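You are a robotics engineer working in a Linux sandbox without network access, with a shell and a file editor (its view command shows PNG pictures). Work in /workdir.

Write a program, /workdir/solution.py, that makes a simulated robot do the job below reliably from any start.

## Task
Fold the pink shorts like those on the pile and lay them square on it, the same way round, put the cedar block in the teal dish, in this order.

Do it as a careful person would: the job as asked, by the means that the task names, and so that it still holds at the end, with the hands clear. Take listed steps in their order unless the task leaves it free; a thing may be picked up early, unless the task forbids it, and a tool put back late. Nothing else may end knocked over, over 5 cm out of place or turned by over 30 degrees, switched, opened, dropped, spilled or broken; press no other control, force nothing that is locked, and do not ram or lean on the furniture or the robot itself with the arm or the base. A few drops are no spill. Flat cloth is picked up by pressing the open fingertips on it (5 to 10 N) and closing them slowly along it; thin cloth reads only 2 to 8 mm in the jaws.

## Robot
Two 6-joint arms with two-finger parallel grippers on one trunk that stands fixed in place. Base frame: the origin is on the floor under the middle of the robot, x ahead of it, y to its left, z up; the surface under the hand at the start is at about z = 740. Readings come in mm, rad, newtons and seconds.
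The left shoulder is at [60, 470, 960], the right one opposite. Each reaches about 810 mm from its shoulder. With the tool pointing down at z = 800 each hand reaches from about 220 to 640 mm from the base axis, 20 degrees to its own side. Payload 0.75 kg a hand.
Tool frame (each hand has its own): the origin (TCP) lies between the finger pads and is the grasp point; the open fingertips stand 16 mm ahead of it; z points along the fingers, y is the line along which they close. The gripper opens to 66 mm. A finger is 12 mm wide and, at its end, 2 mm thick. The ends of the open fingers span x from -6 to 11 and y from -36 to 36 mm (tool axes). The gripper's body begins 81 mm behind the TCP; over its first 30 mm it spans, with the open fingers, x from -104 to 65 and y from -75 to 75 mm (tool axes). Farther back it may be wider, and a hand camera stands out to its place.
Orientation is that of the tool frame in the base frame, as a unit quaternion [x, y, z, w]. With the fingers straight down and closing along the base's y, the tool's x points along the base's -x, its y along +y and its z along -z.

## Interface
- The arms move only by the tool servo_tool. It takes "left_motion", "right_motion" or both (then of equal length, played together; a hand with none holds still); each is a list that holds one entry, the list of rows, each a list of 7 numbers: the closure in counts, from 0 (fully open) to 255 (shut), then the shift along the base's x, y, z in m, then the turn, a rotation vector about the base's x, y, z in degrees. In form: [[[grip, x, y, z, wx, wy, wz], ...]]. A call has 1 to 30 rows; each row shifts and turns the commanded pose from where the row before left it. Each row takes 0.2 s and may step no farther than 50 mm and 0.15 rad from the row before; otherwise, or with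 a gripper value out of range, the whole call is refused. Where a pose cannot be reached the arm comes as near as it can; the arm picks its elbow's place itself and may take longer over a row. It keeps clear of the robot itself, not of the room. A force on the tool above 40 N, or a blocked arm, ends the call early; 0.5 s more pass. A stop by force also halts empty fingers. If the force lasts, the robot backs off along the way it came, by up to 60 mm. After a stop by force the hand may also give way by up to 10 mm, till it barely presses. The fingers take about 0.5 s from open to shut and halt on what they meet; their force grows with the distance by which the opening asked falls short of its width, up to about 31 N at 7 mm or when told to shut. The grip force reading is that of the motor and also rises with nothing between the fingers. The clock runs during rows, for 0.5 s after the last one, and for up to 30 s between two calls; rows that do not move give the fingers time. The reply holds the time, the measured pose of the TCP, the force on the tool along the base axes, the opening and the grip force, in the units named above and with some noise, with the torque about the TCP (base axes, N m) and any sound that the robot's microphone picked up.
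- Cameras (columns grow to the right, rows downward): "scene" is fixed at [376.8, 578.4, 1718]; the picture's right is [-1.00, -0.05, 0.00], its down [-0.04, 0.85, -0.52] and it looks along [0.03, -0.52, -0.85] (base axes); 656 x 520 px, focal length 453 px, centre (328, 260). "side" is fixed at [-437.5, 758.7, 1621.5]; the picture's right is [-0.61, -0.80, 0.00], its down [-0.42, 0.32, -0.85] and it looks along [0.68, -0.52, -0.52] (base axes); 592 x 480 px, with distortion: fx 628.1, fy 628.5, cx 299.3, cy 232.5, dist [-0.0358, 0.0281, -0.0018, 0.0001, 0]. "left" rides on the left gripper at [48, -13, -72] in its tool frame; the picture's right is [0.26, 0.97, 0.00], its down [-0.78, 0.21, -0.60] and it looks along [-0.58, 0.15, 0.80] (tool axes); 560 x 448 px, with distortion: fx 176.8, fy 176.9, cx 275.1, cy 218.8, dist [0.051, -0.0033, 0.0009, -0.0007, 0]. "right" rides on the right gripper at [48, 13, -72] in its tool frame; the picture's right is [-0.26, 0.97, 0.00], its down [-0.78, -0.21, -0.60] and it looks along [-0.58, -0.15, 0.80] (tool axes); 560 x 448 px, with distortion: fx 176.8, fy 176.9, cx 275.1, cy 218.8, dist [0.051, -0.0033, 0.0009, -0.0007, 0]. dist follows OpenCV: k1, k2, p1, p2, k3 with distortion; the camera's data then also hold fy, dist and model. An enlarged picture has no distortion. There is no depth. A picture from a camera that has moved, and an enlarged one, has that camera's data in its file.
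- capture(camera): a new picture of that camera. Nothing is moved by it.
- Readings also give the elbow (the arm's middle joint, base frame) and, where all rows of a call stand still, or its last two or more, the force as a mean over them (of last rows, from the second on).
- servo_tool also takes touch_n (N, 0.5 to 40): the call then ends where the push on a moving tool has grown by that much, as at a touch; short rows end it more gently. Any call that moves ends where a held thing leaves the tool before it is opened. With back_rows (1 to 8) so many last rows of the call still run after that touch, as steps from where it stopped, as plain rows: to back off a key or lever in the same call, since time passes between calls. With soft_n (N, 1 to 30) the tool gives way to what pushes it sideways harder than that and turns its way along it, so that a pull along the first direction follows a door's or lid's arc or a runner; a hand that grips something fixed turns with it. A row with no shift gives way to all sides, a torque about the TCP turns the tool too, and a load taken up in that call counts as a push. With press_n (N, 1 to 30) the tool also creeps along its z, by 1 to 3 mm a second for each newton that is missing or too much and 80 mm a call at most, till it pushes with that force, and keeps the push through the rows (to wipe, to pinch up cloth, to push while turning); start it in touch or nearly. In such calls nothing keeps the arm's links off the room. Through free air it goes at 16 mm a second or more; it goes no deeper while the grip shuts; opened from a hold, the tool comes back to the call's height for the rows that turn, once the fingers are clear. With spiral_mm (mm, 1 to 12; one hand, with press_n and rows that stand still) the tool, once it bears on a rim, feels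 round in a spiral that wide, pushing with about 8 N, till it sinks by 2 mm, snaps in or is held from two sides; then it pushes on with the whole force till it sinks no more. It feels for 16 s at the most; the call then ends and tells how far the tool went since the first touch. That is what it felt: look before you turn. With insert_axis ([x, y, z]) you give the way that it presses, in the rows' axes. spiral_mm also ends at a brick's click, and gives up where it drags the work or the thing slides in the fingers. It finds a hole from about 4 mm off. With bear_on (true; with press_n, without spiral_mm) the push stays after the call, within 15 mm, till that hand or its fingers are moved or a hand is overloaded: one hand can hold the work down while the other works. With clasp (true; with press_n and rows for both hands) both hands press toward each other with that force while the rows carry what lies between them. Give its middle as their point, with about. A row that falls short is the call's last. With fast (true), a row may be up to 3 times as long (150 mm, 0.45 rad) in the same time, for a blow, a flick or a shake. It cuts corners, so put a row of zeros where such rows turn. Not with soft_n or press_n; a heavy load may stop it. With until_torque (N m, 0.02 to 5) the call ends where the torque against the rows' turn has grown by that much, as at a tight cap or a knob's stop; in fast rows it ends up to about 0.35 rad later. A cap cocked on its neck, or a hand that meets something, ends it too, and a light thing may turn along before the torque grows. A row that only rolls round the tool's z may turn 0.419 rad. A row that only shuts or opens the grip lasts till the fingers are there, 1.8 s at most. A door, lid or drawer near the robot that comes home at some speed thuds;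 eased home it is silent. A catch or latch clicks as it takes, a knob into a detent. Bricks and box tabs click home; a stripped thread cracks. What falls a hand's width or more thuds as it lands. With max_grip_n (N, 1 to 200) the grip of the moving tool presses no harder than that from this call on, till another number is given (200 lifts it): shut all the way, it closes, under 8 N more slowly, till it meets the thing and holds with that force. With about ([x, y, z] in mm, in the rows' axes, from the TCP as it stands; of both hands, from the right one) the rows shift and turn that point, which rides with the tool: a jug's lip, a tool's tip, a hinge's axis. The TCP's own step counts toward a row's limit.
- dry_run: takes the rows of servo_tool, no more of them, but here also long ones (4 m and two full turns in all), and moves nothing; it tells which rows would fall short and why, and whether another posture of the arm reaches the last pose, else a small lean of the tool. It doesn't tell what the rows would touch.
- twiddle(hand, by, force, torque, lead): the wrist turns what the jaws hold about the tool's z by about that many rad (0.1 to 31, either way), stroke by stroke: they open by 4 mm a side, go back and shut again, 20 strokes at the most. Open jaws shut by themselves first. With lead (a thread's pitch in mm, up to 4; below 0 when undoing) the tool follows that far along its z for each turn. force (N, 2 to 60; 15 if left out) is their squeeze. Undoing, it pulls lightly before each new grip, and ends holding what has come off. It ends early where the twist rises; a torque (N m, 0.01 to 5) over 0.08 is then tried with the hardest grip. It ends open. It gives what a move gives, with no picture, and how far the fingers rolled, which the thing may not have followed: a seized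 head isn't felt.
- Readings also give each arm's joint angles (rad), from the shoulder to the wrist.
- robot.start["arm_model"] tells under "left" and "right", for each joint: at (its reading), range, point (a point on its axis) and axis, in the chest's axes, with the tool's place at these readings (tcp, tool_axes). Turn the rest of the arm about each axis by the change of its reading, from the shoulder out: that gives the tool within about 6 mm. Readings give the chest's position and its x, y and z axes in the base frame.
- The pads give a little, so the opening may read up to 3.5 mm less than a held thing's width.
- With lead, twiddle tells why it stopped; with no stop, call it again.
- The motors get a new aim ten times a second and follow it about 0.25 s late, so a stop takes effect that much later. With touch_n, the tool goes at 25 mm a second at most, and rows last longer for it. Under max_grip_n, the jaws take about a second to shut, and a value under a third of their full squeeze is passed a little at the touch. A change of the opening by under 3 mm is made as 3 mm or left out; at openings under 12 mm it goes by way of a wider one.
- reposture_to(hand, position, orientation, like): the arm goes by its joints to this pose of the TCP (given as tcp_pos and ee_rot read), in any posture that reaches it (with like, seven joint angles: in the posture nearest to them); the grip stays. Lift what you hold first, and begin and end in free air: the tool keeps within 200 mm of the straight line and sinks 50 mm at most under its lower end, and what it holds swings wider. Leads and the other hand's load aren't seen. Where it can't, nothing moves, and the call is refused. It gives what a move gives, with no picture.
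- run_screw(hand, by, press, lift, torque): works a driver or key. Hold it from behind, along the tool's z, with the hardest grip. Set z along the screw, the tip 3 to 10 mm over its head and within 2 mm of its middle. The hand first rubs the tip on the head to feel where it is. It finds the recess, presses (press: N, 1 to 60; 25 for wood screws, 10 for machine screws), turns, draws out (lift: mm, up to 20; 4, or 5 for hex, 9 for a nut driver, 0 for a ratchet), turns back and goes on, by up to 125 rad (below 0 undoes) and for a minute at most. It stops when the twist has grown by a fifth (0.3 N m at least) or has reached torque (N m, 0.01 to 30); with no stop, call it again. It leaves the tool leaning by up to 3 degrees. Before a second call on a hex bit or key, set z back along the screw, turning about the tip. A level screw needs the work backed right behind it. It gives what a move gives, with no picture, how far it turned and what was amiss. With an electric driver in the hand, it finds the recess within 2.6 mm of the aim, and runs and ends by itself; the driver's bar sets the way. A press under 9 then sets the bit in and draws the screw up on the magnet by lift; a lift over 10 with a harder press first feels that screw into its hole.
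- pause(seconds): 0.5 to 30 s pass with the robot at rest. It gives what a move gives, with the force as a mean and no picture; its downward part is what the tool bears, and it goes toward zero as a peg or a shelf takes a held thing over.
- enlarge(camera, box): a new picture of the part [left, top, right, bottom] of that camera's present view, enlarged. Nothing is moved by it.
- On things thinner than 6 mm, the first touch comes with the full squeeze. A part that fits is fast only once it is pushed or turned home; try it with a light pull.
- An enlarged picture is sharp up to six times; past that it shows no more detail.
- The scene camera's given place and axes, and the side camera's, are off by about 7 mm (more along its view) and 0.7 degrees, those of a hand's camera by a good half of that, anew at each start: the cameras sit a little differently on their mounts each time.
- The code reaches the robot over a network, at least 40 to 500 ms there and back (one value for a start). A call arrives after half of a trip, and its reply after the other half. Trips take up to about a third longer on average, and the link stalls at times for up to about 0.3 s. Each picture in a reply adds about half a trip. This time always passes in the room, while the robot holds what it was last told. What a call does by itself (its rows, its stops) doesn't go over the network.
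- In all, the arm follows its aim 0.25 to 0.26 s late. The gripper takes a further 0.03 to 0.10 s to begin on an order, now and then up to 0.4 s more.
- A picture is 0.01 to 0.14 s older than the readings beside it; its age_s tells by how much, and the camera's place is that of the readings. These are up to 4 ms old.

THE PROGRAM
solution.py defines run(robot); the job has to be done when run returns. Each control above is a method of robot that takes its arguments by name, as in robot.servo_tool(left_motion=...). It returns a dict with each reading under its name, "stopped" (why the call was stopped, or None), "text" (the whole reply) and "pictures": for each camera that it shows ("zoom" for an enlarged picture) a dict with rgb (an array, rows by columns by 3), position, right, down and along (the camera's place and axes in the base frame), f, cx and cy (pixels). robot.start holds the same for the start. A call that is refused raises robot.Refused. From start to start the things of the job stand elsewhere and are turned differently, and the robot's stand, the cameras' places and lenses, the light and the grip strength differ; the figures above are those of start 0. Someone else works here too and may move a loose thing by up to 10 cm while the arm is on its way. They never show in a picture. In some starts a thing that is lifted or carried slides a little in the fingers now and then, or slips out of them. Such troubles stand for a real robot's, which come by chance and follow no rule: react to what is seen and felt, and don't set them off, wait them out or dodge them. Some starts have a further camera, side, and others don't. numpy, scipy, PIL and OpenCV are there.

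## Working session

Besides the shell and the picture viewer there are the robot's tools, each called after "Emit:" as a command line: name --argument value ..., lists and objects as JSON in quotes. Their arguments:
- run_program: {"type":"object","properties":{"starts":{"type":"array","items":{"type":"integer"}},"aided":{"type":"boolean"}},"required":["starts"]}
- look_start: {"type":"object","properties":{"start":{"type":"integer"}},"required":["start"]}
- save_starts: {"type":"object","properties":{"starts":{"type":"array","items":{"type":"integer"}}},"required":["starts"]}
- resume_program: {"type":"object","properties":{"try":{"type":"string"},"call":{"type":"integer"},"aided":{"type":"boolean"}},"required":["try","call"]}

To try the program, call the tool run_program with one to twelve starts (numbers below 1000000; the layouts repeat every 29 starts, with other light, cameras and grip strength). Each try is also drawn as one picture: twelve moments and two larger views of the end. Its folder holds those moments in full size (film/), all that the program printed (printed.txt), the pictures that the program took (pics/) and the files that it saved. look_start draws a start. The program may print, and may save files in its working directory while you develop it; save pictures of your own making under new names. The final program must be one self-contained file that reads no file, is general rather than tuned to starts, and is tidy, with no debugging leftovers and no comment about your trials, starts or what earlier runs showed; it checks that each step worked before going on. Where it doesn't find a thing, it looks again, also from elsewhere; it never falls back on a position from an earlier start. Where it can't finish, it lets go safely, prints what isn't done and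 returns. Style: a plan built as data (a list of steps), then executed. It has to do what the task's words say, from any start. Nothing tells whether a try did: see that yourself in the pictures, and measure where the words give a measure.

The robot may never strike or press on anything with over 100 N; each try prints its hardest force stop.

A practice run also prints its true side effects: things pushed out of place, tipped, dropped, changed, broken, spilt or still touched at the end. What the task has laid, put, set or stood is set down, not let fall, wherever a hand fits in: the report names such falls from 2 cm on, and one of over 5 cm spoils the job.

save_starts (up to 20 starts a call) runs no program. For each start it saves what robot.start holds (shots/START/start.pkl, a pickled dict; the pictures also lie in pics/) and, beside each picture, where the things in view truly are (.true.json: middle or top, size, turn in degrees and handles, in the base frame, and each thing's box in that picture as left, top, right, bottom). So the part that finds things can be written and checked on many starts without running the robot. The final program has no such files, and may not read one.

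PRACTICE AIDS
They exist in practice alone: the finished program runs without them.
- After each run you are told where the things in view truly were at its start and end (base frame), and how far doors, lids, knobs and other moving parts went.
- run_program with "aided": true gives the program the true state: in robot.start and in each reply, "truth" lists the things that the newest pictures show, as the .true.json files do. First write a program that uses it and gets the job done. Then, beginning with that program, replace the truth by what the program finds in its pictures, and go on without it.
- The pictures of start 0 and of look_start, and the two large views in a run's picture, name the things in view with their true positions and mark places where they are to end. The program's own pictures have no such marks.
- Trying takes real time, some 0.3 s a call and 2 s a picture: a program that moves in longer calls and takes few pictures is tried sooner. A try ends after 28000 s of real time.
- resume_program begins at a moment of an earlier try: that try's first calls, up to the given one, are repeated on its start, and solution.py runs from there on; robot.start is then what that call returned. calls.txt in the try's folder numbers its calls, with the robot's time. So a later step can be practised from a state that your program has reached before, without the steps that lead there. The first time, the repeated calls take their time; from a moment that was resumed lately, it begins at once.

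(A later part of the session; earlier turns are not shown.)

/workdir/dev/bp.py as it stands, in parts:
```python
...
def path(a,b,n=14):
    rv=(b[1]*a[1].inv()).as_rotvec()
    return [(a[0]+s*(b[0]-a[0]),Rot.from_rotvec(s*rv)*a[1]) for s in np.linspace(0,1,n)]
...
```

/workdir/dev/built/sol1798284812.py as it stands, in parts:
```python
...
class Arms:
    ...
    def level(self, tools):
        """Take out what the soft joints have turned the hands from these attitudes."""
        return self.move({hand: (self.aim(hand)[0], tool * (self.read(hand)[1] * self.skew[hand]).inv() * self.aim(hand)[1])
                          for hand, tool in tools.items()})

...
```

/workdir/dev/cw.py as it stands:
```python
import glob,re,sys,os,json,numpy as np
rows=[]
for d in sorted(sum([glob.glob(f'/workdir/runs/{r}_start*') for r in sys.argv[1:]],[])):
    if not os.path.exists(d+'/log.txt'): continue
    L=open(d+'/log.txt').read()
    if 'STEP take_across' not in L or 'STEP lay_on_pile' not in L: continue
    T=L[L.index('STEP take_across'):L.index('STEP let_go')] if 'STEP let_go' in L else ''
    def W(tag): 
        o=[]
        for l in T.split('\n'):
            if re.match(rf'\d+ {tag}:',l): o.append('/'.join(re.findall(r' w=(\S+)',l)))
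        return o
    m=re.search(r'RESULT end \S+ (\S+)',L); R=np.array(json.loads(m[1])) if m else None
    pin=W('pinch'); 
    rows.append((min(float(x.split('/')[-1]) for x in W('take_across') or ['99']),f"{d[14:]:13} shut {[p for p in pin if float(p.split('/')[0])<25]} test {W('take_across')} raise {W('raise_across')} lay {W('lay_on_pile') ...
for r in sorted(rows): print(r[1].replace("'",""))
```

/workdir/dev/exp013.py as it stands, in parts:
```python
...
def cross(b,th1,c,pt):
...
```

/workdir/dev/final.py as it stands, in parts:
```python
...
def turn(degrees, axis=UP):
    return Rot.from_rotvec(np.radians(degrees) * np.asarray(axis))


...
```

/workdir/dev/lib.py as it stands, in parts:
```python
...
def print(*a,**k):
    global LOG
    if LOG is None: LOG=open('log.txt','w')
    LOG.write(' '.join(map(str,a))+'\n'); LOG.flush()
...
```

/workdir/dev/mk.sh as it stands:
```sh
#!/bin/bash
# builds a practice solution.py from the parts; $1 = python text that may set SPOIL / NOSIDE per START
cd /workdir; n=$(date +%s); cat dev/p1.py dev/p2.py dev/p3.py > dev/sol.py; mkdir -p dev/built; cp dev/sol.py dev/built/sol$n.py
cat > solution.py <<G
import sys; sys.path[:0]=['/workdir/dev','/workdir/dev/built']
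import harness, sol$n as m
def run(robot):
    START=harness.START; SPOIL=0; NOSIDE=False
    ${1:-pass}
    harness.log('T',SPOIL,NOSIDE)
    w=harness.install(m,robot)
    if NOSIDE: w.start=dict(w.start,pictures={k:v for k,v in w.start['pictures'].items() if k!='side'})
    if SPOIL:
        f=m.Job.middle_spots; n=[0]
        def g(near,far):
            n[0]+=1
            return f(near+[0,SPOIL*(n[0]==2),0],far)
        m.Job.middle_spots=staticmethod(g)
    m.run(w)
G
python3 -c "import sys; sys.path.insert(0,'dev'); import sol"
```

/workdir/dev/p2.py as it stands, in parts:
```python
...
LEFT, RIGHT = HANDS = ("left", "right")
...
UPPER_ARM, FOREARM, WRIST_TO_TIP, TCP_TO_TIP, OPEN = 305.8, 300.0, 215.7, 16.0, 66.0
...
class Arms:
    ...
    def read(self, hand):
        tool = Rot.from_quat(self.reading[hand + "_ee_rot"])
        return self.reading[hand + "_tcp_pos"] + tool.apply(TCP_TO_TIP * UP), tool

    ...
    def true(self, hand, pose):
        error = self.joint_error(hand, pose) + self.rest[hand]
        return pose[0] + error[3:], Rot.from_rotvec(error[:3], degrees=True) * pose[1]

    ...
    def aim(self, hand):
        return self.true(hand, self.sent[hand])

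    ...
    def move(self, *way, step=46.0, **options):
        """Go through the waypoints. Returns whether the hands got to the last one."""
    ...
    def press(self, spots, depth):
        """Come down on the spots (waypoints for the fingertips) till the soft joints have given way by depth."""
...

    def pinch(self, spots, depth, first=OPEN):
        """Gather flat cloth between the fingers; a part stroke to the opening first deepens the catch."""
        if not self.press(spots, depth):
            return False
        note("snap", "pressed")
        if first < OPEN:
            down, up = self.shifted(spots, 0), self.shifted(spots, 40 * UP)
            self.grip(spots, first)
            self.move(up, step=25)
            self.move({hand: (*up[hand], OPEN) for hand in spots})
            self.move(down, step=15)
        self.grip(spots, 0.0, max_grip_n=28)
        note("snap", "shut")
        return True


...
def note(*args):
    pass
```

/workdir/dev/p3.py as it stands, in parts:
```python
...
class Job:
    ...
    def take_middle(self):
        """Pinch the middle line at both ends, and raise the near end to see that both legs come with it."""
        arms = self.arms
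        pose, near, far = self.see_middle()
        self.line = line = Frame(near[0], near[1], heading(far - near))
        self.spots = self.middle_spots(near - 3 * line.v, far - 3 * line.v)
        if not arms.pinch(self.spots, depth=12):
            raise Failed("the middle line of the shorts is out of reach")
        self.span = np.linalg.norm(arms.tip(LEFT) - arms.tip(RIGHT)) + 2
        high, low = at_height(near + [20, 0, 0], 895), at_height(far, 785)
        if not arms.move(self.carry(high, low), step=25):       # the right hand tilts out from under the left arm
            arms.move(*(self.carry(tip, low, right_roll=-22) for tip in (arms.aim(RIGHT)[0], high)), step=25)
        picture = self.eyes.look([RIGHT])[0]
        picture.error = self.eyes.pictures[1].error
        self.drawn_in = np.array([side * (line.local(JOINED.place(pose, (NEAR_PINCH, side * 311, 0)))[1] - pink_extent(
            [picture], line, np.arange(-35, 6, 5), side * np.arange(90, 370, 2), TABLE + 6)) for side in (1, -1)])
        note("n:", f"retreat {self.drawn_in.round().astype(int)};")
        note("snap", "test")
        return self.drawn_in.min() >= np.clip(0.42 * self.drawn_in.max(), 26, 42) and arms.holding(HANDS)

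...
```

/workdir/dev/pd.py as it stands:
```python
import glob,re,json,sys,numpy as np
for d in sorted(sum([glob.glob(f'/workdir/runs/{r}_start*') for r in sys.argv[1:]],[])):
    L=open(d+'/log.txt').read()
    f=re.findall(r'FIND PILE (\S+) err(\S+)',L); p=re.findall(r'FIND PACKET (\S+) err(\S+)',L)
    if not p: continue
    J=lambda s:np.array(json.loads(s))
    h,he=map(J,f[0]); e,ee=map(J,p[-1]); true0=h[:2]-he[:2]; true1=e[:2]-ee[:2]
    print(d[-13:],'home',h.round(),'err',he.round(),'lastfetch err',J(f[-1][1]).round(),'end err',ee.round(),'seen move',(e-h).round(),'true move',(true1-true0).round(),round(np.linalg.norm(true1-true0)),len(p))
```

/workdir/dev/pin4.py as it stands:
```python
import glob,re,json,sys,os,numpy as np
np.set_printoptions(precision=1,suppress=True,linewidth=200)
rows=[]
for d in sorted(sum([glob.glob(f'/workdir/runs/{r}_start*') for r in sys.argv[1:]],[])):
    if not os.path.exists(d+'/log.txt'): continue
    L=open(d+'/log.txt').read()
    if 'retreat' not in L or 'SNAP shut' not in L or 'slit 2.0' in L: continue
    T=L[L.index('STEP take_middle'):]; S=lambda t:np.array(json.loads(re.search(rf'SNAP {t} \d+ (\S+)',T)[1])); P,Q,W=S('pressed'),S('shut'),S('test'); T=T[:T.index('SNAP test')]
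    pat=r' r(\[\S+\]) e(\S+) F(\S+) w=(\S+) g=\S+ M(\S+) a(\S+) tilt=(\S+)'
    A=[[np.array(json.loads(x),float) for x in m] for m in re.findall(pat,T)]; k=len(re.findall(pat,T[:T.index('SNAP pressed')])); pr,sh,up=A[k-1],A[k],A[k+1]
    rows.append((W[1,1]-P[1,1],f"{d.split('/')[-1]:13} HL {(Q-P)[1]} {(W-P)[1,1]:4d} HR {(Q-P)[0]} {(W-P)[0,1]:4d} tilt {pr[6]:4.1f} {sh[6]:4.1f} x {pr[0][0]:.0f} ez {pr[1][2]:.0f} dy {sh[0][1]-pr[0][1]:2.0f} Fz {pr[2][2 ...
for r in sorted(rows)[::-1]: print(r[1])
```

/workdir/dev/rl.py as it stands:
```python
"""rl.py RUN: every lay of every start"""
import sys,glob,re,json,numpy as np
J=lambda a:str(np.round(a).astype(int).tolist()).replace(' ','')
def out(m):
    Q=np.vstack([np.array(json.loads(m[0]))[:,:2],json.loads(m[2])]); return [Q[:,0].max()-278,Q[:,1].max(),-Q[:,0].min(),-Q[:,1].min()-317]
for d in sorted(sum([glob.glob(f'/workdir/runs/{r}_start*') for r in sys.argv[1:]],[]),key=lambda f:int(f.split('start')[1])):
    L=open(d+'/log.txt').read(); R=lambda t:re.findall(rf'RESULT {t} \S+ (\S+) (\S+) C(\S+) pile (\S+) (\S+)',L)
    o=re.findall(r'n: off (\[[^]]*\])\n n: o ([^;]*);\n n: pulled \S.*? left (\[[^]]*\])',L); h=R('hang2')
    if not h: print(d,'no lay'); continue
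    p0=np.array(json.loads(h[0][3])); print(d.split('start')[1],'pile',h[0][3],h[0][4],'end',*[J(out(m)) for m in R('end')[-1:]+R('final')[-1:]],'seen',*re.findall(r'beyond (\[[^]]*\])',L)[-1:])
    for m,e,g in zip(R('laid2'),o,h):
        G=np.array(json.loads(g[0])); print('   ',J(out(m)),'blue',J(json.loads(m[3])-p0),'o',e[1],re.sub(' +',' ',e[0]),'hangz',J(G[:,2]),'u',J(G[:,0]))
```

```bash
cd /workdir; python3 - <<'E'
s=open('dev/p2.py').read()
old=s[s.index('    def pinch(self, spots'):s.index('        note("snap", "pressed")')]
new='''    def level(self, hand):
        """Roll a hand that the push has tipped sideways, so that both its fingers bear alike."""
        across = self.true(hand, self.read(hand))[1].apply([0.0, 1.0, 0.0])
        tipped = np.clip(np.degrees(np.arcsin(across[2])), -1.5, 2.5)
        if abs(tipped) > 0.25:
            tip, tool = self.aim(hand)
            self.move({hand: (tip, turn(-1.2 * tipped, np.cross(across, UP)) * tool)})

    def pinch(self, spots, depth, first=OPEN, levelled=None):
        """Gather flat cloth between the fingers; a part stroke to the opening first deepens the catch."""
        if not self.press(spots, depth):
            return False
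        if levelled:
            self.level(levelled)
'''
open('dev/p2.py','w').write(s.replace(old,new))
s=open('dev/p3.py').read()
s=s.replace("arms.pinch(self.spots, depth=12):","arms.pinch(self.spots, depth=12, levelled=RIGHT):")
open('dev/p3.py','w').write(s)
E
python3 - <<'E'
import sys; sys.path.insert(0,'/workdir/dev')
import numpy as np
from scipy.spatial.transform import Rotation as Rot
UP=np.array([0,0,1.]); tool=Rot.from_rotvec([np.radians(2),0,0])*Rot.from_quat([0,1,0,0])
a=tool.apply([0,1.,0]); t=np.degrees(np.arcsin(a[2])); print(t, np.degrees(np.arcsin((Rot.from_rotvec(np.radians(-t)*np.cross(a,UP))*tool).apply([0,1,0])[2])))
E
bash dev/mk.sh "NOSIDE=False"
```

```text
2.0 0.0012183459618084972
```

Emit:
run_program --starts '[309,310,6,241,203,255,245,218,295,232,283,288]' --aided true

```text
start 309: the program ran to its end; ended at 320 s after 225 calls; force stops 0; side effects: none; picture: runs/050_start309/film.png
truly, at the start (base frame, mm): pink shorts middle [476.0, -60.0, 743.0], its own corners (two of the hem, then the upper outer ends) [[238.0, -377.0, 746.0], [238.0, 257.0, 746.0], [718.0, 139.0, 746.0], [717.0, -255.0, 750.0]], the middle of its top edge [718.0, -60.0, 743.0], 100% lying open; cedar block middle [721.0, -427.0, 751.0], turned -169.0 degrees; teal dish top [585.0, 321.0, 744.0], turned -84.0 degrees; folded blue shorts middle [391.0, -545.0, 764.0], turned -83.0 degrees; folded yellow shorts middle [398.0, -550.0, 748.0], turned -86.0 degrees; teal dish middle [585.0, 321.0, 751.0], turned -84.0 degrees
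truly, at the end (base frame, mm): pink shorts middle [392.0, -529.0, 781.0], its own corners (two of the hem, then the upper outer ends) [[453.0, -690.0, 773.0], [470.0, -713.0, 777.0], [539.0, -571.0, 772.0], [541.0, -556.0, 803.0]], the middle of its top edge [518.0, -374.0, 777.0], 31% lying open; cedar block middle [585.0, 336.0, 755.0], turned -14.0 degrees; teal dish top [586.0, 340.0, 744.0], turned -83.0 degrees; folded blue shorts middle [398.0, -553.0, 764.0], turned -84.0 degrees; folded yellow shorts middle [407.0, -551.0, 748.0], turned -86.0 degrees; teal dish middle [586.0, 340.0, 751.0], turned -83.0 degrees

start 310: the program ran to its end; ended at 248 s after 219 calls; force stops 0; side effects: none; picture: runs/050_start310/film.png
truly, at the start (base frame, mm): pink shorts middle [426.0, 40.0, 743.0], its own corners (two of the hem, then the upper outer ends) [[188.0, -277.0, 746.0], [188.0, 357.0, 746.0], [668.0, 239.0, 746.0], [667.0, -155.0, 750.0]], the middle of its top edge [668.0, 40.0, 743.0], 100% lying open; cedar block middle [567.0, -467.0, 751.0], turned -115.0 degrees; teal dish top [473.0, 408.0, 744.0], turned -109.0 degrees; folded blue shorts middle [316.0, -457.0, 764.0], turned -90.0 degrees; teal dish middle [473.0, 408.0, 751.0], turned -109.0 degrees; folded yellow shorts middle [322.0, -463.0, 748.0], turned -92.0 degrees
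truly, at the end (base frame, mm): pink shorts middle [343.0, -443.0, 782.0], its own corners (two of the hem, then the upper outer ends) [[396.0, -612.0, 773.0], [409.0, -620.0, 788.0], [479.0, -506.0, 773.0], [478.0, -500.0, 799.0]], the middle of its top edge [492.0, -312.0, 780.0], 30% lying open; cedar block middle [473.0, 408.0, 755.0], turned -9.0 degrees; teal dish top [473.0, 408.0, 744.0], turned -109.0 degrees; folded blue shorts middle [348.0, -459.0, 764.0], turned -92.0 degrees; folded yellow shorts middle [358.0, -456.0, 748.0], turned -94.0 degrees; teal dish middle [473.0, 408.0, 751.0], turned -109.0 degrees

start 6: the program ran to its end; ended at 258 s after 226 calls; force stops 0; side effects: none; picture: runs/050_start6/film.png
truly, at the start (base frame, mm): pink shorts middle [476.0, 40.0, 743.0], its own corners (two of the hem, then the upper outer ends) [[238.0, -277.0, 746.0], [238.0, 357.0, 746.0], [718.0, 239.0, 746.0], [717.0, -155.0, 750.0]], the middle of its top edge [718.0, 40.0, 743.0], 100% lying open; cedar block middle [620.0, -338.0, 751.0], turned -118.0 degrees; teal dish top [611.0, 401.0, 744.0], turned -87.0 degrees; folded blue shorts middle [372.0, -458.0, 764.0], turned -83.0 degrees; folded yellow shorts middle [379.0, -463.0, 748.0], turned -85.0 degrees
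truly, at the end (base frame, mm): pink shorts middle [373.0, -444.0, 782.0], its own corners (two of the hem, then the upper outer ends) [[440.0, -591.0, 773.0], [443.0, -614.0, 783.0], [534.0, -465.0, 765.0], [524.0, -472.0, 808.0]], the middle of its top edge [502.0, -285.0, 787.0], 30% lying open; cedar block middle [613.0, 401.0, 755.0], turned -8.0 degrees; teal dish top [611.0, 401.0, 744.0], turned -87.0 degrees; folded blue shorts middle [380.0, -456.0, 764.0], turned -82.0 degrees; folded yellow shorts middle [390.0, -450.0, 748.0], turned -85.0 degrees; teal dish middle [611.0, 401.0, 751.0], turned -87.0 degrees

start 241: the program ran to its end; ended at 255 s after 209 calls; force stops 0; side effects: none; picture: runs/050_start241/film.png
truly, at the start (base frame, mm): pink shorts middle [426.0, -10.0, 743.0], its own corners (two of the hem, then the upper outer ends) [[188.0, -327.0, 746.0], [188.0, 307.0, 746.0], [668.0, 189.0, 746.0], [667.0, -205.0, 750.0]], the middle of its top edge [668.0, -10.0, 743.0], 100% lying open; cedar block middle [594.0, -419.0, 751.0], turned 57.0 degrees; teal dish top [430.0, 363.0, 744.0], turned -94.0 degrees; teal dish middle [430.0, 363.0, 751.0], turned -94.0 degrees
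truly, at the end (base frame, mm): pink shorts middle [322.0, -492.0, 783.0], its own corners (two of the hem, then the upper outer ends) [[393.0, -639.0, 773.0], [414.0, -661.0, 769.0], [462.0, -543.0, 773.0], [456.0, -534.0, 800.0]], the middle of its top edge [450.0, -349.0, 782.0], 30% lying open; cedar block middle [433.0, 359.0, 755.0], turned 164.0 degrees; teal dish top [431.0, 363.0, 744.0], turned -94.0 degrees; folded blue shorts middle [333.0, -508.0, 764.0], turned -86.0 degrees; folded yellow shorts middle [342.0, -506.0, 748.0], turned -89.0 degrees; teal dish middle [431.0, 363.0, 751.0], turned -94.0 degrees

start 203: the program ran to its end; ended at 263 s after 218 calls; force stops 0; side effects: none; picture: runs/050_start203/film.png
truly, at the start (base frame, mm): pink shorts middle [426.0, 90.0, 743.0], its own corners (two of the hem, then the upper outer ends) [[188.0, -227.0, 746.0], [188.0, 407.0, 746.0], [668.0, 289.0, 746.0], [667.0, -105.0, 750.0]], the middle of its top edge [668.0, 90.0, 743.0], 100% lying open; cedar block middle [622.0, -364.0, 751.0], turned 84.0 degrees; teal dish top [558.0, 427.0, 744.0], turned -95.0 degrees; folded blue shorts middle [311.0, -415.0, 764.0], turned -91.0 degrees; folded yellow shorts middle [317.0, -420.0, 748.0], turned -94.0 degrees
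truly, at the end (base frame, mm): pink shorts middle [323.0, -403.0, 781.0], its own corners (two of the hem, then the upper outer ends) [[380.0, -567.0, 774.0], [405.0, -544.0, 784.0], [464.0, -469.0, 773.0], [481.0, -477.0, 787.0]], the middle of its top edge [485.0, -281.0, 785.0], 32% lying open; cedar block middle [558.0, 430.0, 755.0], turned 175.0 degrees; teal dish top [558.0, 427.0, 744.0], turned -95.0 degrees; folded blue shorts middle [344.0, -416.0, 764.0], turned -91.0 degrees; folded yellow shorts middle [353.0, -416.0, 748.0], turned -94.0 degrees; teal dish middle [558.0, 427.0, 751.0], turned -95.0 degrees

start 255: the program ran to its end; ended at 346 s after 225 calls; force stops 0; side effects: none; picture: runs/050_start255/film.png
truly, at the start (base frame, mm): pink shorts middle [426.0, -60.0, 743.0], its own corners (two of the hem, then the upper outer ends) [[188.0, -377.0, 746.0], [188.0, 257.0, 746.0], [668.0, 139.0, 746.0], [667.0, -255.0, 750.0]], the middle of its top edge [668.0, -60.0, 743.0], 100% lying open; cedar block middle [629.0, -427.0, 751.0], turned 170.0 degrees; teal dish top [586.0, 275.0, 744.0], turned -64.0 degrees; teal dish middle [586.0, 275.0, 751.0], turned -64.0 degrees; folded blue shorts middle [380.0, -547.0, 764.0], turned -93.0 degrees
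truly, at the end (base frame, mm): pink shorts middle [370.0, -531.0, 782.0], its own corners (two of the hem, then the upper outer ends) [[390.0, -652.0, 773.0], [431.0, -710.0, 782.0], [521.0, -595.0, 771.0], [517.0, -578.0, 798.0]], the middle of its top edge [524.0, -399.0, 777.0], 32% lying open; cedar block middle [593.0, 288.0, 755.0], turned -20.0 degrees; teal dish top [596.0, 288.0, 744.0], turned -62.0 degrees; folded blue shorts middle [384.0, -550.0, 764.0], turned -93.0 degrees; folded yellow shorts middle [393.0, -550.0, 748.0], turned -96.0 degrees; teal dish middle [596.0, 288.0, 751.0], turned -62.0 degrees

start 245: the program ran to its end; ended at 291 s after 199 calls; force stops 0; side effects: none; picture: runs/050_start245/film.png
truly, at the start (base frame, mm): pink shorts middle [426.0, 40.0, 743.0], its own corners (two of the hem, then the upper outer ends) [[188.0, -277.0, 746.0], [188.0, 357.0, 746.0], [668.0, 239.0, 746.0], [667.0, -155.0, 750.0]], the middle of its top edge [668.0, 40.0, 743.0], 100% lying open; cedar block middle [713.0, -258.0, 751.0], turned -162.0 degrees; teal dish top [604.0, 438.0, 744.0], turned -128.0 degrees; folded blue shorts middle [313.0, -469.0, 764.0], turned -90.0 degrees; folded yellow shorts middle [319.0, -475.0, 748.0], turned -93.0 degrees; teal dish middle [604.0, 438.0, 751.0], turned -128.0 degrees
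truly, at the end (base frame, mm): pink shorts middle [328.0, -445.0, 782.0], its own corners (two of the hem, then the upper outer ends) [[361.0, -589.0, 773.0], [396.0, -625.0, 777.0], [480.0, -495.0, 773.0], [484.0, -472.0, 790.0]], the middle of its top edge [472.0, -300.0, 774.0], 31% lying open; cedar block middle [606.0, 434.0, 755.0], turned -3.0 degrees; teal dish top [604.0, 438.0, 744.0], turned -128.0 degrees; folded blue shorts middle [345.0, -461.0, 764.0], turned -90.0 degrees; folded yellow shorts middle [356.0, -451.0, 748.0], turned -93.0 degrees; teal dish middle [604.0, 438.0, 751.0], turned -128.0 degrees

start 218: the program ran to its end; ended at 297 s after 228 calls; force stops 0; side effects: none; picture: runs/050_start218/film.png
truly, at the start (base frame, mm): pink shorts middle [476.0, -60.0, 743.0], its own corners (two of the hem, then the upper outer ends) [[238.0, -377.0, 746.0], [238.0, 257.0, 746.0], [718.0, 139.0, 746.0], [717.0, -255.0, 750.0]], the middle of its top edge [718.0, -60.0, 743.0], 100% lying open; cedar block middle [716.0, -347.0, 751.0], turned -123.0 degrees; teal dish top [614.0, 294.0, 744.0], turned -87.0 degrees; teal dish middle [614.0, 294.0, 751.0], turned -87.0 degrees
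truly, at the end (base frame, mm): pink shorts middle [403.0, -536.0, 781.0], its own corners (two of the hem, then the upper outer ends) [[492.0, -687.0, 760.0], [505.0, -696.0, 770.0], [547.0, -571.0, 772.0], [539.0, -583.0, 793.0]], the middle of its top edge [532.0, -391.0, 791.0], 31% lying open; cedar block middle [626.0, 306.0, 755.0], turned -16.0 degrees; teal dish top [622.0, 305.0, 744.0], turned -87.0 degrees; folded blue shorts middle [407.0, -550.0, 764.0], turned -82.0 degrees; folded yellow shorts middle [417.0, -549.0, 748.0], turned -85.0 degrees; teal dish middle [622.0, 305.0, 751.0], turned -87.0 degrees

start 295: the program ran to its end; ended at 234 s after 209 calls; force stops 0; side effects: none; picture: runs/050_start295/film.png
truly, at the start (base frame, mm): pink shorts middle [426.0, 90.0, 743.0], its own corners (two of the hem, then the upper outer ends) [[188.0, -227.0, 746.0], [188.0, 407.0, 746.0], [668.0, 289.0, 746.0], [667.0, -105.0, 750.0]], the middle of its top edge [668.0, 90.0, 743.0], 100% lying open; cedar block middle [659.0, -393.0, 751.0], turned -101.0 degrees; teal dish top [521.0, 498.0, 744.0], turned -113.0 degrees; folded blue shorts middle [310.0, -417.0, 764.0], turned -89.0 degrees; folded yellow shorts middle [317.0, -423.0, 748.0], turned -92.0 degrees; teal dish middle [521.0, 498.0, 751.0], turned -113.0 degrees
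truly, at the end (base frame, mm): pink shorts middle [327.0, -408.0, 782.0], its own corners (two of the hem, then the upper outer ends) [[372.0, -546.0, 773.0], [387.0, -589.0, 761.0], [477.0, -461.0, 773.0], [475.0, -443.0, 795.0]], the middle of its top edge [472.0, -267.0, 774.0], 31% lying open; cedar block middle [514.0, 494.0, 755.0], turned 3.0 degrees; teal dish top [521.0, 498.0, 744.0], turned -113.0 degrees; folded blue shorts middle [339.0, -415.0, 764.0], turned -89.0 degrees; folded yellow shorts middle [347.0, -415.0, 748.0], turned -91.0 degrees; teal dish middle [521.0, 498.0, 751.0], turned -113.0 degrees

start 232: the program ran to its end; ended at 250 s after 199 calls; force stops 0; side effects: none; picture: runs/050_start232/film.png
truly, at the start (base frame, mm): pink shorts middle [426.0, 90.0, 743.0], its own corners (two of the hem, then the upper outer ends) [[188.0, -227.0, 746.0], [188.0, 407.0, 746.0], [668.0, 289.0, 746.0], [667.0, -105.0, 750.0]], the middle of its top edge [668.0, 90.0, 743.0], 100% lying open; cedar block middle [622.0, -364.0, 751.0], turned 84.0 degrees; teal dish top [558.0, 427.0, 744.0], turned -95.0 degrees; folded blue shorts middle [311.0, -415.0, 764.0], turned -91.0 degrees; folded yellow shorts middle [317.0, -420.0, 748.0], turned -94.0 degrees; teal dish middle [558.0, 427.0, 751.0], turned -95.0 degrees
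truly, at the end (base frame, mm): pink shorts middle [325.0, -405.0, 782.0], its own corners (two of the hem, then the upper outer ends) [[351.0, -539.0, 773.0], [402.0, -574.0, 783.0], [458.0, -484.0, 774.0], [468.0, -467.0, 794.0]], the middle of its top edge [481.0, -286.0, 775.0], 30% lying open; cedar block middle [557.0, 424.0, 755.0], turned 174.0 degrees; teal dish top [558.0, 427.0, 744.0], turned -95.0 degrees; folded blue shorts middle [342.0, -423.0, 764.0], turned -91.0 degrees; folded yellow shorts middle [351.0, -423.0, 748.0], turned -94.0 degrees; teal dish middle [558.0, 427.0, 751.0], turned -95.0 degrees

start 283: the program ran to its end; ended at 247 s after 211 calls; force stops 0; side effects: none; picture: runs/050_start283/film.png
truly, at the start (base frame, mm): pink shorts middle [426.0, 90.0, 743.0], its own corners (two of the hem, then the upper outer ends) [[188.0, -227.0, 746.0], [188.0, 407.0, 746.0], [668.0, 289.0, 746.0], [667.0, -105.0, 750.0]], the middle of its top edge [668.0, 90.0, 743.0], 100% lying open; cedar block middle [702.0, -274.0, 751.0], turned 142.0 degrees; teal dish top [619.0, 453.0, 744.0], turned -123.0 degrees; folded blue shorts middle [356.0, -413.0, 764.0], turned -91.0 degrees; teal dish middle [619.0, 453.0, 751.0], turned -123.0 degrees; folded yellow shorts middle [362.0, -418.0, 748.0], turned -93.0 degrees
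truly, at the end (base frame, mm): pink shorts middle [352.0, -401.0, 781.0], its own corners (two of the hem, then the upper outer ends) [[380.0, -532.0, 774.0], [414.0, -580.0, 779.0], [488.0, -452.0, 773.0], [496.0, -453.0, 797.0]], the middle of its top edge [501.0, -261.0, 778.0], 31% lying open; cedar block middle [620.0, 456.0, 755.0], turned -2.0 degrees; teal dish top [619.0, 453.0, 744.0], turned -123.0 degrees; folded blue shorts middle [356.0, -421.0, 764.0], turned -90.0 degrees; folded yellow shorts middle [366.0, -420.0, 748.0], turned -93.0 degrees; teal dish middle [619.0, 453.0, 751.0], turned -123.0 degrees

start 288: the program ran to its end; ended at 260 s after 213 calls; force stops 0; side effects: none; picture: runs/050_start288/film.png
truly, at the start (base frame, mm): pink shorts middle [426.0, -10.0, 743.0], its own corners (two of the hem, then the upper outer ends) [[188.0, -327.0, 746.0], [188.0, 307.0, 746.0], [668.0, 189.0, 746.0], [667.0, -205.0, 750.0]], the middle of its top edge [668.0, -10.0, 743.0], 100% lying open; cedar block middle [661.0, -428.0, 751.0], turned -52.0 degrees; teal dish top [617.0, 384.0, 744.0], turned -108.0 degrees; folded blue shorts middle [373.0, -505.0, 764.0], turned -86.0 degrees; folded yellow shorts middle [380.0, -510.0, 748.0], turned -89.0 degrees
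truly, at the end (base frame, mm): pink shorts middle [356.0, -493.0, 782.0], its own corners (two of the hem, then the upper outer ends) [[403.0, -652.0, 773.0], [425.0, -651.0, 789.0], [521.0, -517.0, 762.0], [512.0, -542.0, 791.0]], the middle of its top edge [496.0, -346.0, 790.0], 31% lying open; cedar block middle [620.0, 386.0, 755.0], turned 172.0 degrees; teal dish top [617.0, 384.0, 744.0], turned -108.0 degrees; folded blue shorts middle [370.0, -508.0, 764.0], turned -85.0 degrees; folded yellow shorts middle [379.0, -506.0, 748.0], turned -88.0 degrees; teal dish middle [617.0, 384.0, 751.0], turned -108.0 degrees
```

```bash
cd /workdir; python3 dev/pin4.py 050; python3 dev/rl.py 050; python3 dev/cw.py 050; for s in 309 310 6 241 203 255 245 218 295 232 283 288; do echo == $s; awk '/STEP take_middle/{f=1} /SNAP shut/{if(f)exit} f' runs/050_start$s/log.txt | grep -E "press|level|pinch" | tail -3 | sed -E 's/ l\[[^r]* r\[/ r[/' | cut -c1-200; done
```

```text
050_start295  HL [10 -7  8]  -99 HR [-2 35 11]  106 tilt  0.5  0.9 x 249 ez 13 dy  3 Fz 17 Mx  0.32 w 3.9 3.9
050_start203  HL [12 -6  8]  -99 HR [-1 34 12]   76 tilt  0.4  0.7 x 247 ez 15 dy  4 Fz 19 Mx -0.33 w 3.6 3.4
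050_start232  HL [11 -6 10] -102 HR [-1 30 12]   97 tilt  0.5  0.5 x 250 ez 14 dy  1 Fz 14 Mx -0.06 w 4.3 4.3
050_start245  HL [13 -9 13] -104 HR [-1 33 12]   93 tilt  0.1  0.9 x 255 ez 13 dy  3 Fz 16 Mx -0.16 w 4.2 4.2
050_start310  HL [ 10 -11  11] -105 HR [ 0 28 14]  104 tilt  0.0  0.5 x 259 ez 13 dy  2 Fz 13 Mx -0.04 w 4.2 4.2
050_start283  HL [11 -5 10] -107 HR [-3 26 10]   87 tilt  0.3  0.5 x 255 ez 12 dy  3 Fz 14 Mx  0.39 w 3.6 3.6
050_start6    HL [ 10 -13  14] -109 HR [-1 31 13]  104 tilt  0.1  0.2 x 296 ez 13 dy  0 Fz 15 Mx  0.08 w 4.1 4.1
050_start255  HL [13 -7 12] -111 HR [-5 30 10]   91 tilt  0.3  0.8 x 247 ez 13 dy  3 Fz 17 Mx -0.46 w 3.8 3.8
050_start218  HL [ 10 -13  13] -111 HR [-10  32   1]  118 tilt  0.4  0.4 x 297 ez 14 dy  1 Fz 18 Mx -0.33 w 4.3 3.9
050_start309  HL [ 7 -8 12] -113 HR [-17  34  10]  105 tilt -0.1  0.6 x 298 ez 14 dy  2 Fz 16 Mx -0.05 w 4.3 4.0
050_start241  HL [ 13 -16  13] -116 HR [ 0 26  2]  100 tilt  0.4  0.9 x 256 ez 13 dy  3 Fz 18 Mx -0.98 w 4.0 4.0
050_start288  HL [ 11 -16   8] -118 HR [ 4 13  6]   66 tilt  0.4  0.5 x 245 ez 11 dy  1 Fz 14 Mx  0.19 w 3.4 3.4
6 pile [390,-223] 7.0 end [13,-2,-13,5] [12,-6,-12,10] seen [13. -2.  2.  6.]
    [12,-6,-26,2] blue [-3,0] o -0 -8 -0.9 [-11 -13 -4 -20 -9 9 5 4] hangz [78,85,-9,24,6] u [271,301,304,371,354]
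    [12,-5,-38,4] blue [-5,0] o -0 -4 -0.5 [-10 -14 -4 -14 -5 3 2 6] hangz [75,79,-10,21,17] u [265,292,297,352,340]
203 pile [363,-211] 2.0 end [0,-11,-2,-8] [0,-10,-2,-8] seen [ -3.  -8.  13. -16.]
    [-3,-2,-21,-28] blue [-1,0] o -0 17 -1.1 [ -1 -6 -4 3 0 -47 -3 -5] hangz [82,63,16,9,-3] u [249,280,254,322,311]
    [0,-14,-23,-8] blue [-3,0] o 0 0 0.5 [ -3 -8 -4 -16 -17 -22 -2 -3] hangz [79,60,7,5,-4] u [255,283,267,313,313]
218 pile [395,-213] 8.0 end [5,-11,-9,-5] [8,-16,-8,0] seen [-0.  3. -3. -7.]
    [6,-2,-34,-6] blue [-3,-1] o -3 -3 -1.3 [-13 -4 -4 -4 -9 4 1 -6] hangz [48,38,-13,22,3] u [226,266,283,344,345]
232 pile [363,-206] 2.0 end [-1,-1,10,-10] [0,-2,9,-9] seen [-6. -2.  8. -8.]
    [-1,-7,-23,-8] blue [-1,0] o 1 1 -0.3 [ 4 -6 -4 -11 -13 -17 -3 -7] hangz [83,65,19,28,7] u [260,283,310,347,299]
241 pile [395,-212] 7.0 end [-10,-9,-14,0] [-11,-8,-14,0] seen [-8.  2. -2. -5.]
    [-10,-11,-33,0] blue [-1,0] o -2 -0 0.0 [ -4 -8 -4 -10 -9 -11 -5 -6] hangz [49,42,11,35,25] u [236,265,290,355,359]
245 pile [375,-220] 6.0 end [2,15,-8,0] [0,10,-7,5] seen [ 1. 14.  5. -4.]
    [2,15,-14,0] blue [-2,0] o -1 6 0.5 [ -5 -10 -4 0 7 -6 1] hangz [94,77,15,25,23] u [266,291,302,353,345]
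255 pile [397,-202] 10.0 end [1,5,4,-4] [0,3,4,-1] seen [-2.  8. 15. -7.]
    [1,-1,-14,-4] blue [-2,0] o -2 3 -1.0 [ -5 -14 -4 -9 1 -11 -2 0] hangz [88,66,3,18,13] u [253,272,289,346,358]
283 pile [378,-234] 8.0 end [6,5,-6,0] [6,6,-5,1] seen [-1.  3.  4.  0.]
    [4,-3,-20,10] blue [-2,0] o 0 -8 -1.1 [ -1 -7 -4 -13 -14 -2 -4] hangz [89,70,24,36,21] u [267,301,275,358,352]
    [6,3,-23,0] blue [-4,0] o 0 -3 -1.0 [ 0 -7 -4 -7 -7 -2 -2] hangz [77,59,12,28,21] u [259,283,292,349,338]
288 pile [393,-221] 9.0 end [11,-5,6,-11] [11,-4,6,-11] seen [ 4. -8.  9. -4.]
    [10,-6,-15,-12] blue [-2,0] o -2 -1 -2.3 [ -9 -9 -4 -14 -11 -8 2 -2] hangz [86,84,5,16,-2] u [253,286,258,347,333]
295 pile [354,-210] 5.0 end [-2,-7,-24,16] [-2,-7,-24,16] seen [ 2. -6.  9.  7.]
    [-2,-7,-29,15] blue [-1,0] o 2 -8 -0.2 [ -5 -11 -4 -10 -5 14 4 3] hangz [82,63,7,29,10] u [272,274,315,363,337]
309 pile [384,-203] 10.0 end [3,9,-10,6] [3,7,-10,8] seen [6. 9. 3. 3.]
    [1,-1,-22,14] blue [-2,0] o 0 -9 0.1 [ -2 -8 -4 -12 -5 17 -4 0] hangz [81,63,1,21,14] u [262,279,309,349,339]
    [1,7,-27,6] blue [-4,-1] o 3 -1 -0.0 [-1 -6 -4 -2 2 6 -2 3] hangz [72,60,-2,24,17] u [268,278,327,365,346]
310 pile [372,-215] 6.0 end [1,-6,-27,-1] [0,-7,-26,9] seen [-1.  3.  0.  3.]
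    [-2,-15,-32,16] blue [-1,0] o -0 -12 -0.4 [ -1 -4 -4 -16 -17 16 -5 -6] hangz [74,65,13,44,31] u [254,286,303,372,361]
    [1,-7,-32,-1] blue [-2,0] o -0 -3 -0.8 [ 0 -5 -4 -8 -8 2 -3 -7] hangz [67,57,8,37,27] u [266,293,315,361,347]
050_start283  shut [6.5/6.1] test [6.5/6.1] raise [6.5/6.1] lay [6.5/6.1, 6.7/6.1] hem [[163, -270], [198, -317]]
050_start288  shut [7.2/6.6] test [6.8/6.2] raise [6.6/6.0] lay [6.4/6.0, 6.8/5.8] hem [[160, -304], [181, -306]]
050_start295  shut [8.7/8.1] test [8.4/6.3] raise [8.4/6.0] lay [6.6/6.0, 6.6/6.0] hem [[170, -290], [185, -333]]
050_start6    shut [8.2/6.6] test [6.5/6.5] raise [6.5/6.5] lay [6.3/6.5, 6.5/6.3] hem [[180, -296], [180, -319]]
050_start232  shut [6.6/7.4] test [6.6/6.6] raise [6.2/6.6] lay [6.2/6.6, 6.2/6.6] hem [[149, -273], [200, -307]]
050_start203  shut [6.8/9.8] test [6.8/7.3] raise [6.8/7.3] lay [6.6/7.3, 6.6/7.0] hem [[177, -309], [203, -285]]
050_start241  shut [6.2/7.7] test [6.2/7.3] raise [6.2/7.5] lay [6.2/7.5, 5.9/7.5] hem [[190, -293], [209, -317]]
050_start255  shut [5.9/7.3] test [5.6/7.3] raise [5.6/7.0] lay [5.6/7.0, 5.6/6.6] hem [[152, -260], [195, -313]]
050_start309  shut [8.9/7.3] test [7.9/7.3] raise [7.6/7.3] lay [6.9/7.3, 6.9/7.3] hem [[180, -299], [195, -323]]
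050_start245  shut [8.5/7.8] test [8.3/7.4] raise [8.0/7.4] lay [7.7/7.0, 7.4/7.0] hem [[156, -281], [194, -317]]
050_start218  shut [7.8/9.0] test [7.4/8.2] raise [7.4/8.2] lay [7.4/8.2, 7.4/7.8] hem [[207, -301], [217, -312]]
050_start310  shut [8.0/8.8] test [7.8/8.5] raise [7.5/7.5] lay [7.5/7.5, 7.5/7.2] hem [[192, -308], [205, -316]]
== 309
45 level:505 t=60.4 r[298,33,744] e[3,1,14] F[3,4,16] w=65.7 g=0.0 M[-0.05,0.08,0.1] a[-0.7,-1.0,0.3] tilt=-0.1 
 SNAP pressed 47 [[248,-237,742],[173,282,739],[663,284,745],[718,-107,749]] [698,87,743] 762.0
48 pinch:520 t=67.0 r[298,35,744] e[3,3,14] F[3,6,14] w=4.3 g=9.2 M[-0.18,0.04,0.06] a[0.0,-1.3,0.3] tilt=0.6 
== 310
34 press:496 t=36.8 r[259,41,739] e[2,1,13] F[-2,-6,13] w=65.5 g=0.2 M[-0.04,0.21,0.05] a[0.2,-1.1,0.3] tilt=0.0 
 SNAP pressed 36 [[195,-224,742],[148,296,743],[642,278,745],[674,-115,749]] [665,80,743] 756.0
37 pinch:520 t=39.6 r[259,43,738] e[2,3,12] F[0,-1,13] w=4.2 g=22.7 M[0.15,0.03,-0.04] a[0.6,-1.1,0.2] tilt=0.5 
== 6
34 level:505 t=37.5 r[296,52,739] e[3,1,13] F[2,4,15] w=65.5 g=0.0 M[0.08,0.17,0.01] a[-0.1,-0.9,-0.1] tilt=0.1 
 SNAP pressed 36 [[232,-221,742],[199,309,742],[690,272,745],[713,-121,749]] [709,74,742] 756.0
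37 pinch:520 t=40.4 r[297,52,739] e[5,1,13] F[2,2,15] w=4.1 g=27.1 M[-0.12,0.07,-0.01] a[0.0,-1.1,-0.2] tilt=0.2 
== 241
35 level:505 t=38.8 r[256,31,741] e[0,-3,13] F[-5,-11,18] w=66.0 g=0.0 M[-0.98,0.21,0.05] a[0.8,-0.2,-1.0] tilt=0.4 
 SNAP pressed 37 [[199,-233,742],[144,288,743],[639,272,745],[677,-122,749]] [666,74,743] 756.0
38 pinch:520 t=42.0 r[257,34,741] e[2,1,13] F[-6,-13,15] w=4.0 g=33.0 M[0.22,0.0,-0.12] a[1.3,-0.4,-0.7] tilt=0.9 
== 203
35 level:505 t=40.0 r[247,67,746] e[3,-1,15] F[-6,-16,19] w=66.0 g=0.1 M[-0.33,-0.11,-0.09] a[0.5,-0.6,-0.8] tilt=0.4 
 SNAP pressed 37 [[183,-203,742],[151,321,743],[644,280,745],[668,-114,749]] [664,81,743] 759.0
38 pinch:520 t=43.1 r[248,71,745] e[5,2,14] F[4,8,15] w=3.6 g=32.6 M[-0.32,0.16,0.03] a[0.8,-1.0,-0.6] tilt=0.7 
== 255
48 level:505 t=69.6 r[247,28,744] e[1,-3,13] F[-3,-11,17] w=66.1 g=0.1 M[-0.46,0.06,0.04] a[0.7,-0.4,-0.5] tilt=0.3 
 SNAP pressed 50 [[196,-234,742],[142,286,742],[633,268,744],[673,-125,749]] [661,70,743] 756.0
51 pinch:520 t=73.9 r[248,31,744] e[2,1,13] F[5,9,15] w=3.8 g=32.8 M[-0.35,0.21,-0.01] a[1.2,-0.8,-0.7] tilt=0.8 
== 245
34 press:496 t=46.8 r[255,41,741] e[3,-1,13] F[-5,-10,16] w=65.9 g=0.1 M[-0.16,0.12,0.05] a[0.2,-0.8,0.2] tilt=0.1 
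 SNAP pressed 36 [[193,-223,742],[152,301,742],[645,276,745],[674,-118,749]] [667,77,743] 756.0
37 pinch:520 t=50.6 r[255,44,741] e[4,2,12] F[-1,-3,14] w=4.2 g=31.2 M[-0.18,0.04,0.05] a[1.0,-0.7,-0.1] tilt=0.9 
== 218
46 level:505 t=56.0 r[297,25,739] e[1,0,14] F[-6,-12,18] w=65.9 g=0.1 M[-0.33,0.04,-0.13] a[1.1,-0.4,-0.7] tilt=0.4 
 SNAP pressed 48 [[245,-245,742],[178,277,741],[670,274,745],[715,-118,749]] [700,76,743] 756.0
49 pinch:520 t=62.3 r[300,26,739] e[3,1,14] F[-3,-10,16] w=4.3 g=22.6 M[0.13,0.12,-0.01] a[1.2,-0.9,-0.7] tilt=0.4 
== 295
34 level:505 t=34.5 r[249,64,741] e[4,0,13] F[-7,-20,17] w=66.0 g=0.1 M[0.32,0.02,-0.04] a[0.4,-0.6,-0.6] tilt=0.5 
 SNAP pressed 36 [[175,-195,743],[159,328,743],[650,277,745],[663,-117,749]] [663,78,743] 759.0
37 pinch:520 t=37.2 r[249,67,741] e[5,2,13] F[-5,-10,13] w=3.9 g=32.7 M[0.27,-0.24,-0.03] a[0.7,-1.0,-0.3] tilt=0.9 
== 232
35 level:505 t=41.2 r[250,74,745] e[5,-1,14] F[-5,-16,14] w=65.9 g=0.0 M[-0.06,-0.01,-0.09] a[0.5,-1.0,-0.7] tilt=0.5 
 SNAP pressed 37 [[178,-187,742],[158,329,743],[650,282,745],[665,-112,749]] [664,84,743] 761.0
38 pinch:520 t=44.5 r[250,75,746] e[5,1,15] F[3,3,14] w=4.3 g=27.1 M[-0.26,0.11,0.02] a[0.5,-1.4,-0.5] tilt=0.5 
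== 283
35 level:505 t=37.9 r[255,67,739] e[4,2,12] F[-7,-20,14] w=65.9 g=0.1 M[0.39,-0.01,-0.11] a[1.4,-0.4,-0.7] tilt=0.3 
 SNAP pressed 37 [[181,-202,742],[151,327,742],[643,288,745],[665,-105,749]] [661,89,743] 756.0
38 pinch:520 t=41.0 r[255,70,739] e[4,4,12] F[8,17,12] w=3.6 g=33.5 M[-0.24,0.27,0.0] a[1.6,-0.6,-0.5] tilt=0.5 
== 288
33 level:505 t=38.8 r[245,36,743] e[2,0,11] F[7,9,14] w=65.4 g=0.1 M[0.19,0.05,0.08] a[0.0,-0.9,0.6] tilt=0.4 
 SNAP pressed 35 [[192,-233,742],[152,302,743],[646,268,745],[672,-125,749]] [668,70,743] 756.0
36 pinch:520 t=41.7 r[243,37,743] e[1,1,11] F[-3,-4,12] w=3.4 g=33.3 M[0.22,-0.12,-0.06] a[0.1,-0.8,0.4] tilt=0.5 
```

```bash
cd /workdir; cat dev/rl.py; python3 dev/mv.py pack 4 400 050 end; python3 dev/pd.py 050
```

```text
"""rl.py RUN: every lay of every start"""
import sys,glob,re,json,numpy as np
J=lambda a:str(np.round(a).astype(int).tolist()).replace(' ','')
def out(m):
    Q=np.vstack([np.array(json.loads(m[0]))[:,:2],json.loads(m[2])]); return [Q[:,0].max()-278,Q[:,1].max(),-Q[:,0].min(),-Q[:,1].min()-317]
for d in sorted(sum([glob.glob(f'/workdir/runs/{r}_start*') for r in sys.argv[1:]],[]),key=lambda f:int(f.split('start')[1])):
    L=open(d+'/log.txt').read(); R=lambda t:re.findall(rf'RESULT {t} \S+ (\S+) (\S+) C(\S+) pile (\S+) (\S+)',L)
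    o=re.findall(r'n: off (\[[^]]*\])\n n: o ([^;]*);\n n: pulled \S.*? left (\[[^]]*\])',L); h=R('hang2')
    if not h: print(d,'no lay'); continue
    p0=np.array(json.loads(h[0][3])); print(d.split('start')[1],'pile',h[0][3],h[0][4],'end',*[J(out(m)) for m in R('end')[-1:]+R('final')[-1:]],'seen',*re.findall(r'beyond (\[[^]]*\])',L)[-1:])
    for m,e,g in zip(R('laid2'),o,h):
        G=np.array(json.loads(g[0])); print('   ',J(out(m)),'blue',J(json.loads(m[3])-p0),'o',e[1],re.sub(' +',' ',e[0]),'hangz',J(G[:,2]),'u',J(G[:,0]))
/050_start203 home [ 301. -407.   -2.] err [-10.   8.  -1.] lastfetch err [-10.   6.  -1.] end err [-7.  4. -1.] seen move [36. -5.  0.] true move [33. -1.] 33 2
/050_start218 home [ 397. -550.    5.] err [-1. -1. -0.] lastfetch err [-2. -2. -0.] end err [ 4. -7. -1.] seen move [14. -6.  2.] true move [ 9. -1.] 9 2
/050_start232 home [ 305. -415.   -2.] err [-6. -0. -1.] lastfetch err [-5. -1. -1.] end err [-4. -1. -2.] seen move [33. -9. -1.] true move [31. -8.] 32 2
/050_start241 home [ 332. -497.    5.] err [-3. -1. -1.] lastfetch err [-1. -0. -1.] end err [-1. -2.  0.] seen move [ -0. -13.  -1.] true move [ -2. -12.] 12 3
/050_start245 home [ 310. -469.   -0.] err [-3. -0. -0.] lastfetch err [-3. -2. -1.] end err [-2. -6. -1.] seen move [33.  2. -0.] true move [32.  8.] 33 2
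/050_start255 home [ 379. -545.   -4.] err [-1.  2. -0.] lastfetch err [-3.  1. -0.] end err [-0. -1. -1.] seen move [ 5. -6. -0.] true move [ 4. -3.] 5 2
/050_start283 home [ 362. -416.   -1.] err [ 6. -3.  0.] lastfetch err [4. 1. 0.] end err [10. -0. -1.] seen move [ 4. -5. -0.] true move [ 0. -8.] 8 2
/050_start288 home [ 365. -505.    3.] err [-8. -0. -1.] lastfetch err [-10.   0.   1.] end err [-5.  2. -0.] seen move [ 0. -0.  1.] true move [-3. -3.] 4 3
/050_start295 home [ 310. -419.    0.] err [ 0. -2. -1.] lastfetch err [-0. -2.  0.] end err [ 1. -2. -0.] seen move [30.  2.  0.] true move [29.  2.] 29 3
/050_start309 home [ 391. -547.    7.] err [-0. -2.  0.] lastfetch err [-2. -3.  0.] end err [ 4. -5.  0.] seen move [ 11. -10.  -1.] true move [ 7. -8.] 11 2
/050_start310 home [ 314. -458.    0.] err [-2. -1.  0.] lastfetch err [ 1. -3. -0.] end err [ 3. -2.  0.] seen move [37. -4. -2.] true move [32. -2.] 32 2
ns/050_start6 home [ 370. -456.    8.] err [-2.  2.  0.] lastfetch err [-4.  3.  1.] end err [ 3. -1. -0.] seen move [13. -1.  0.] true move [8. 2.] 8 2
```

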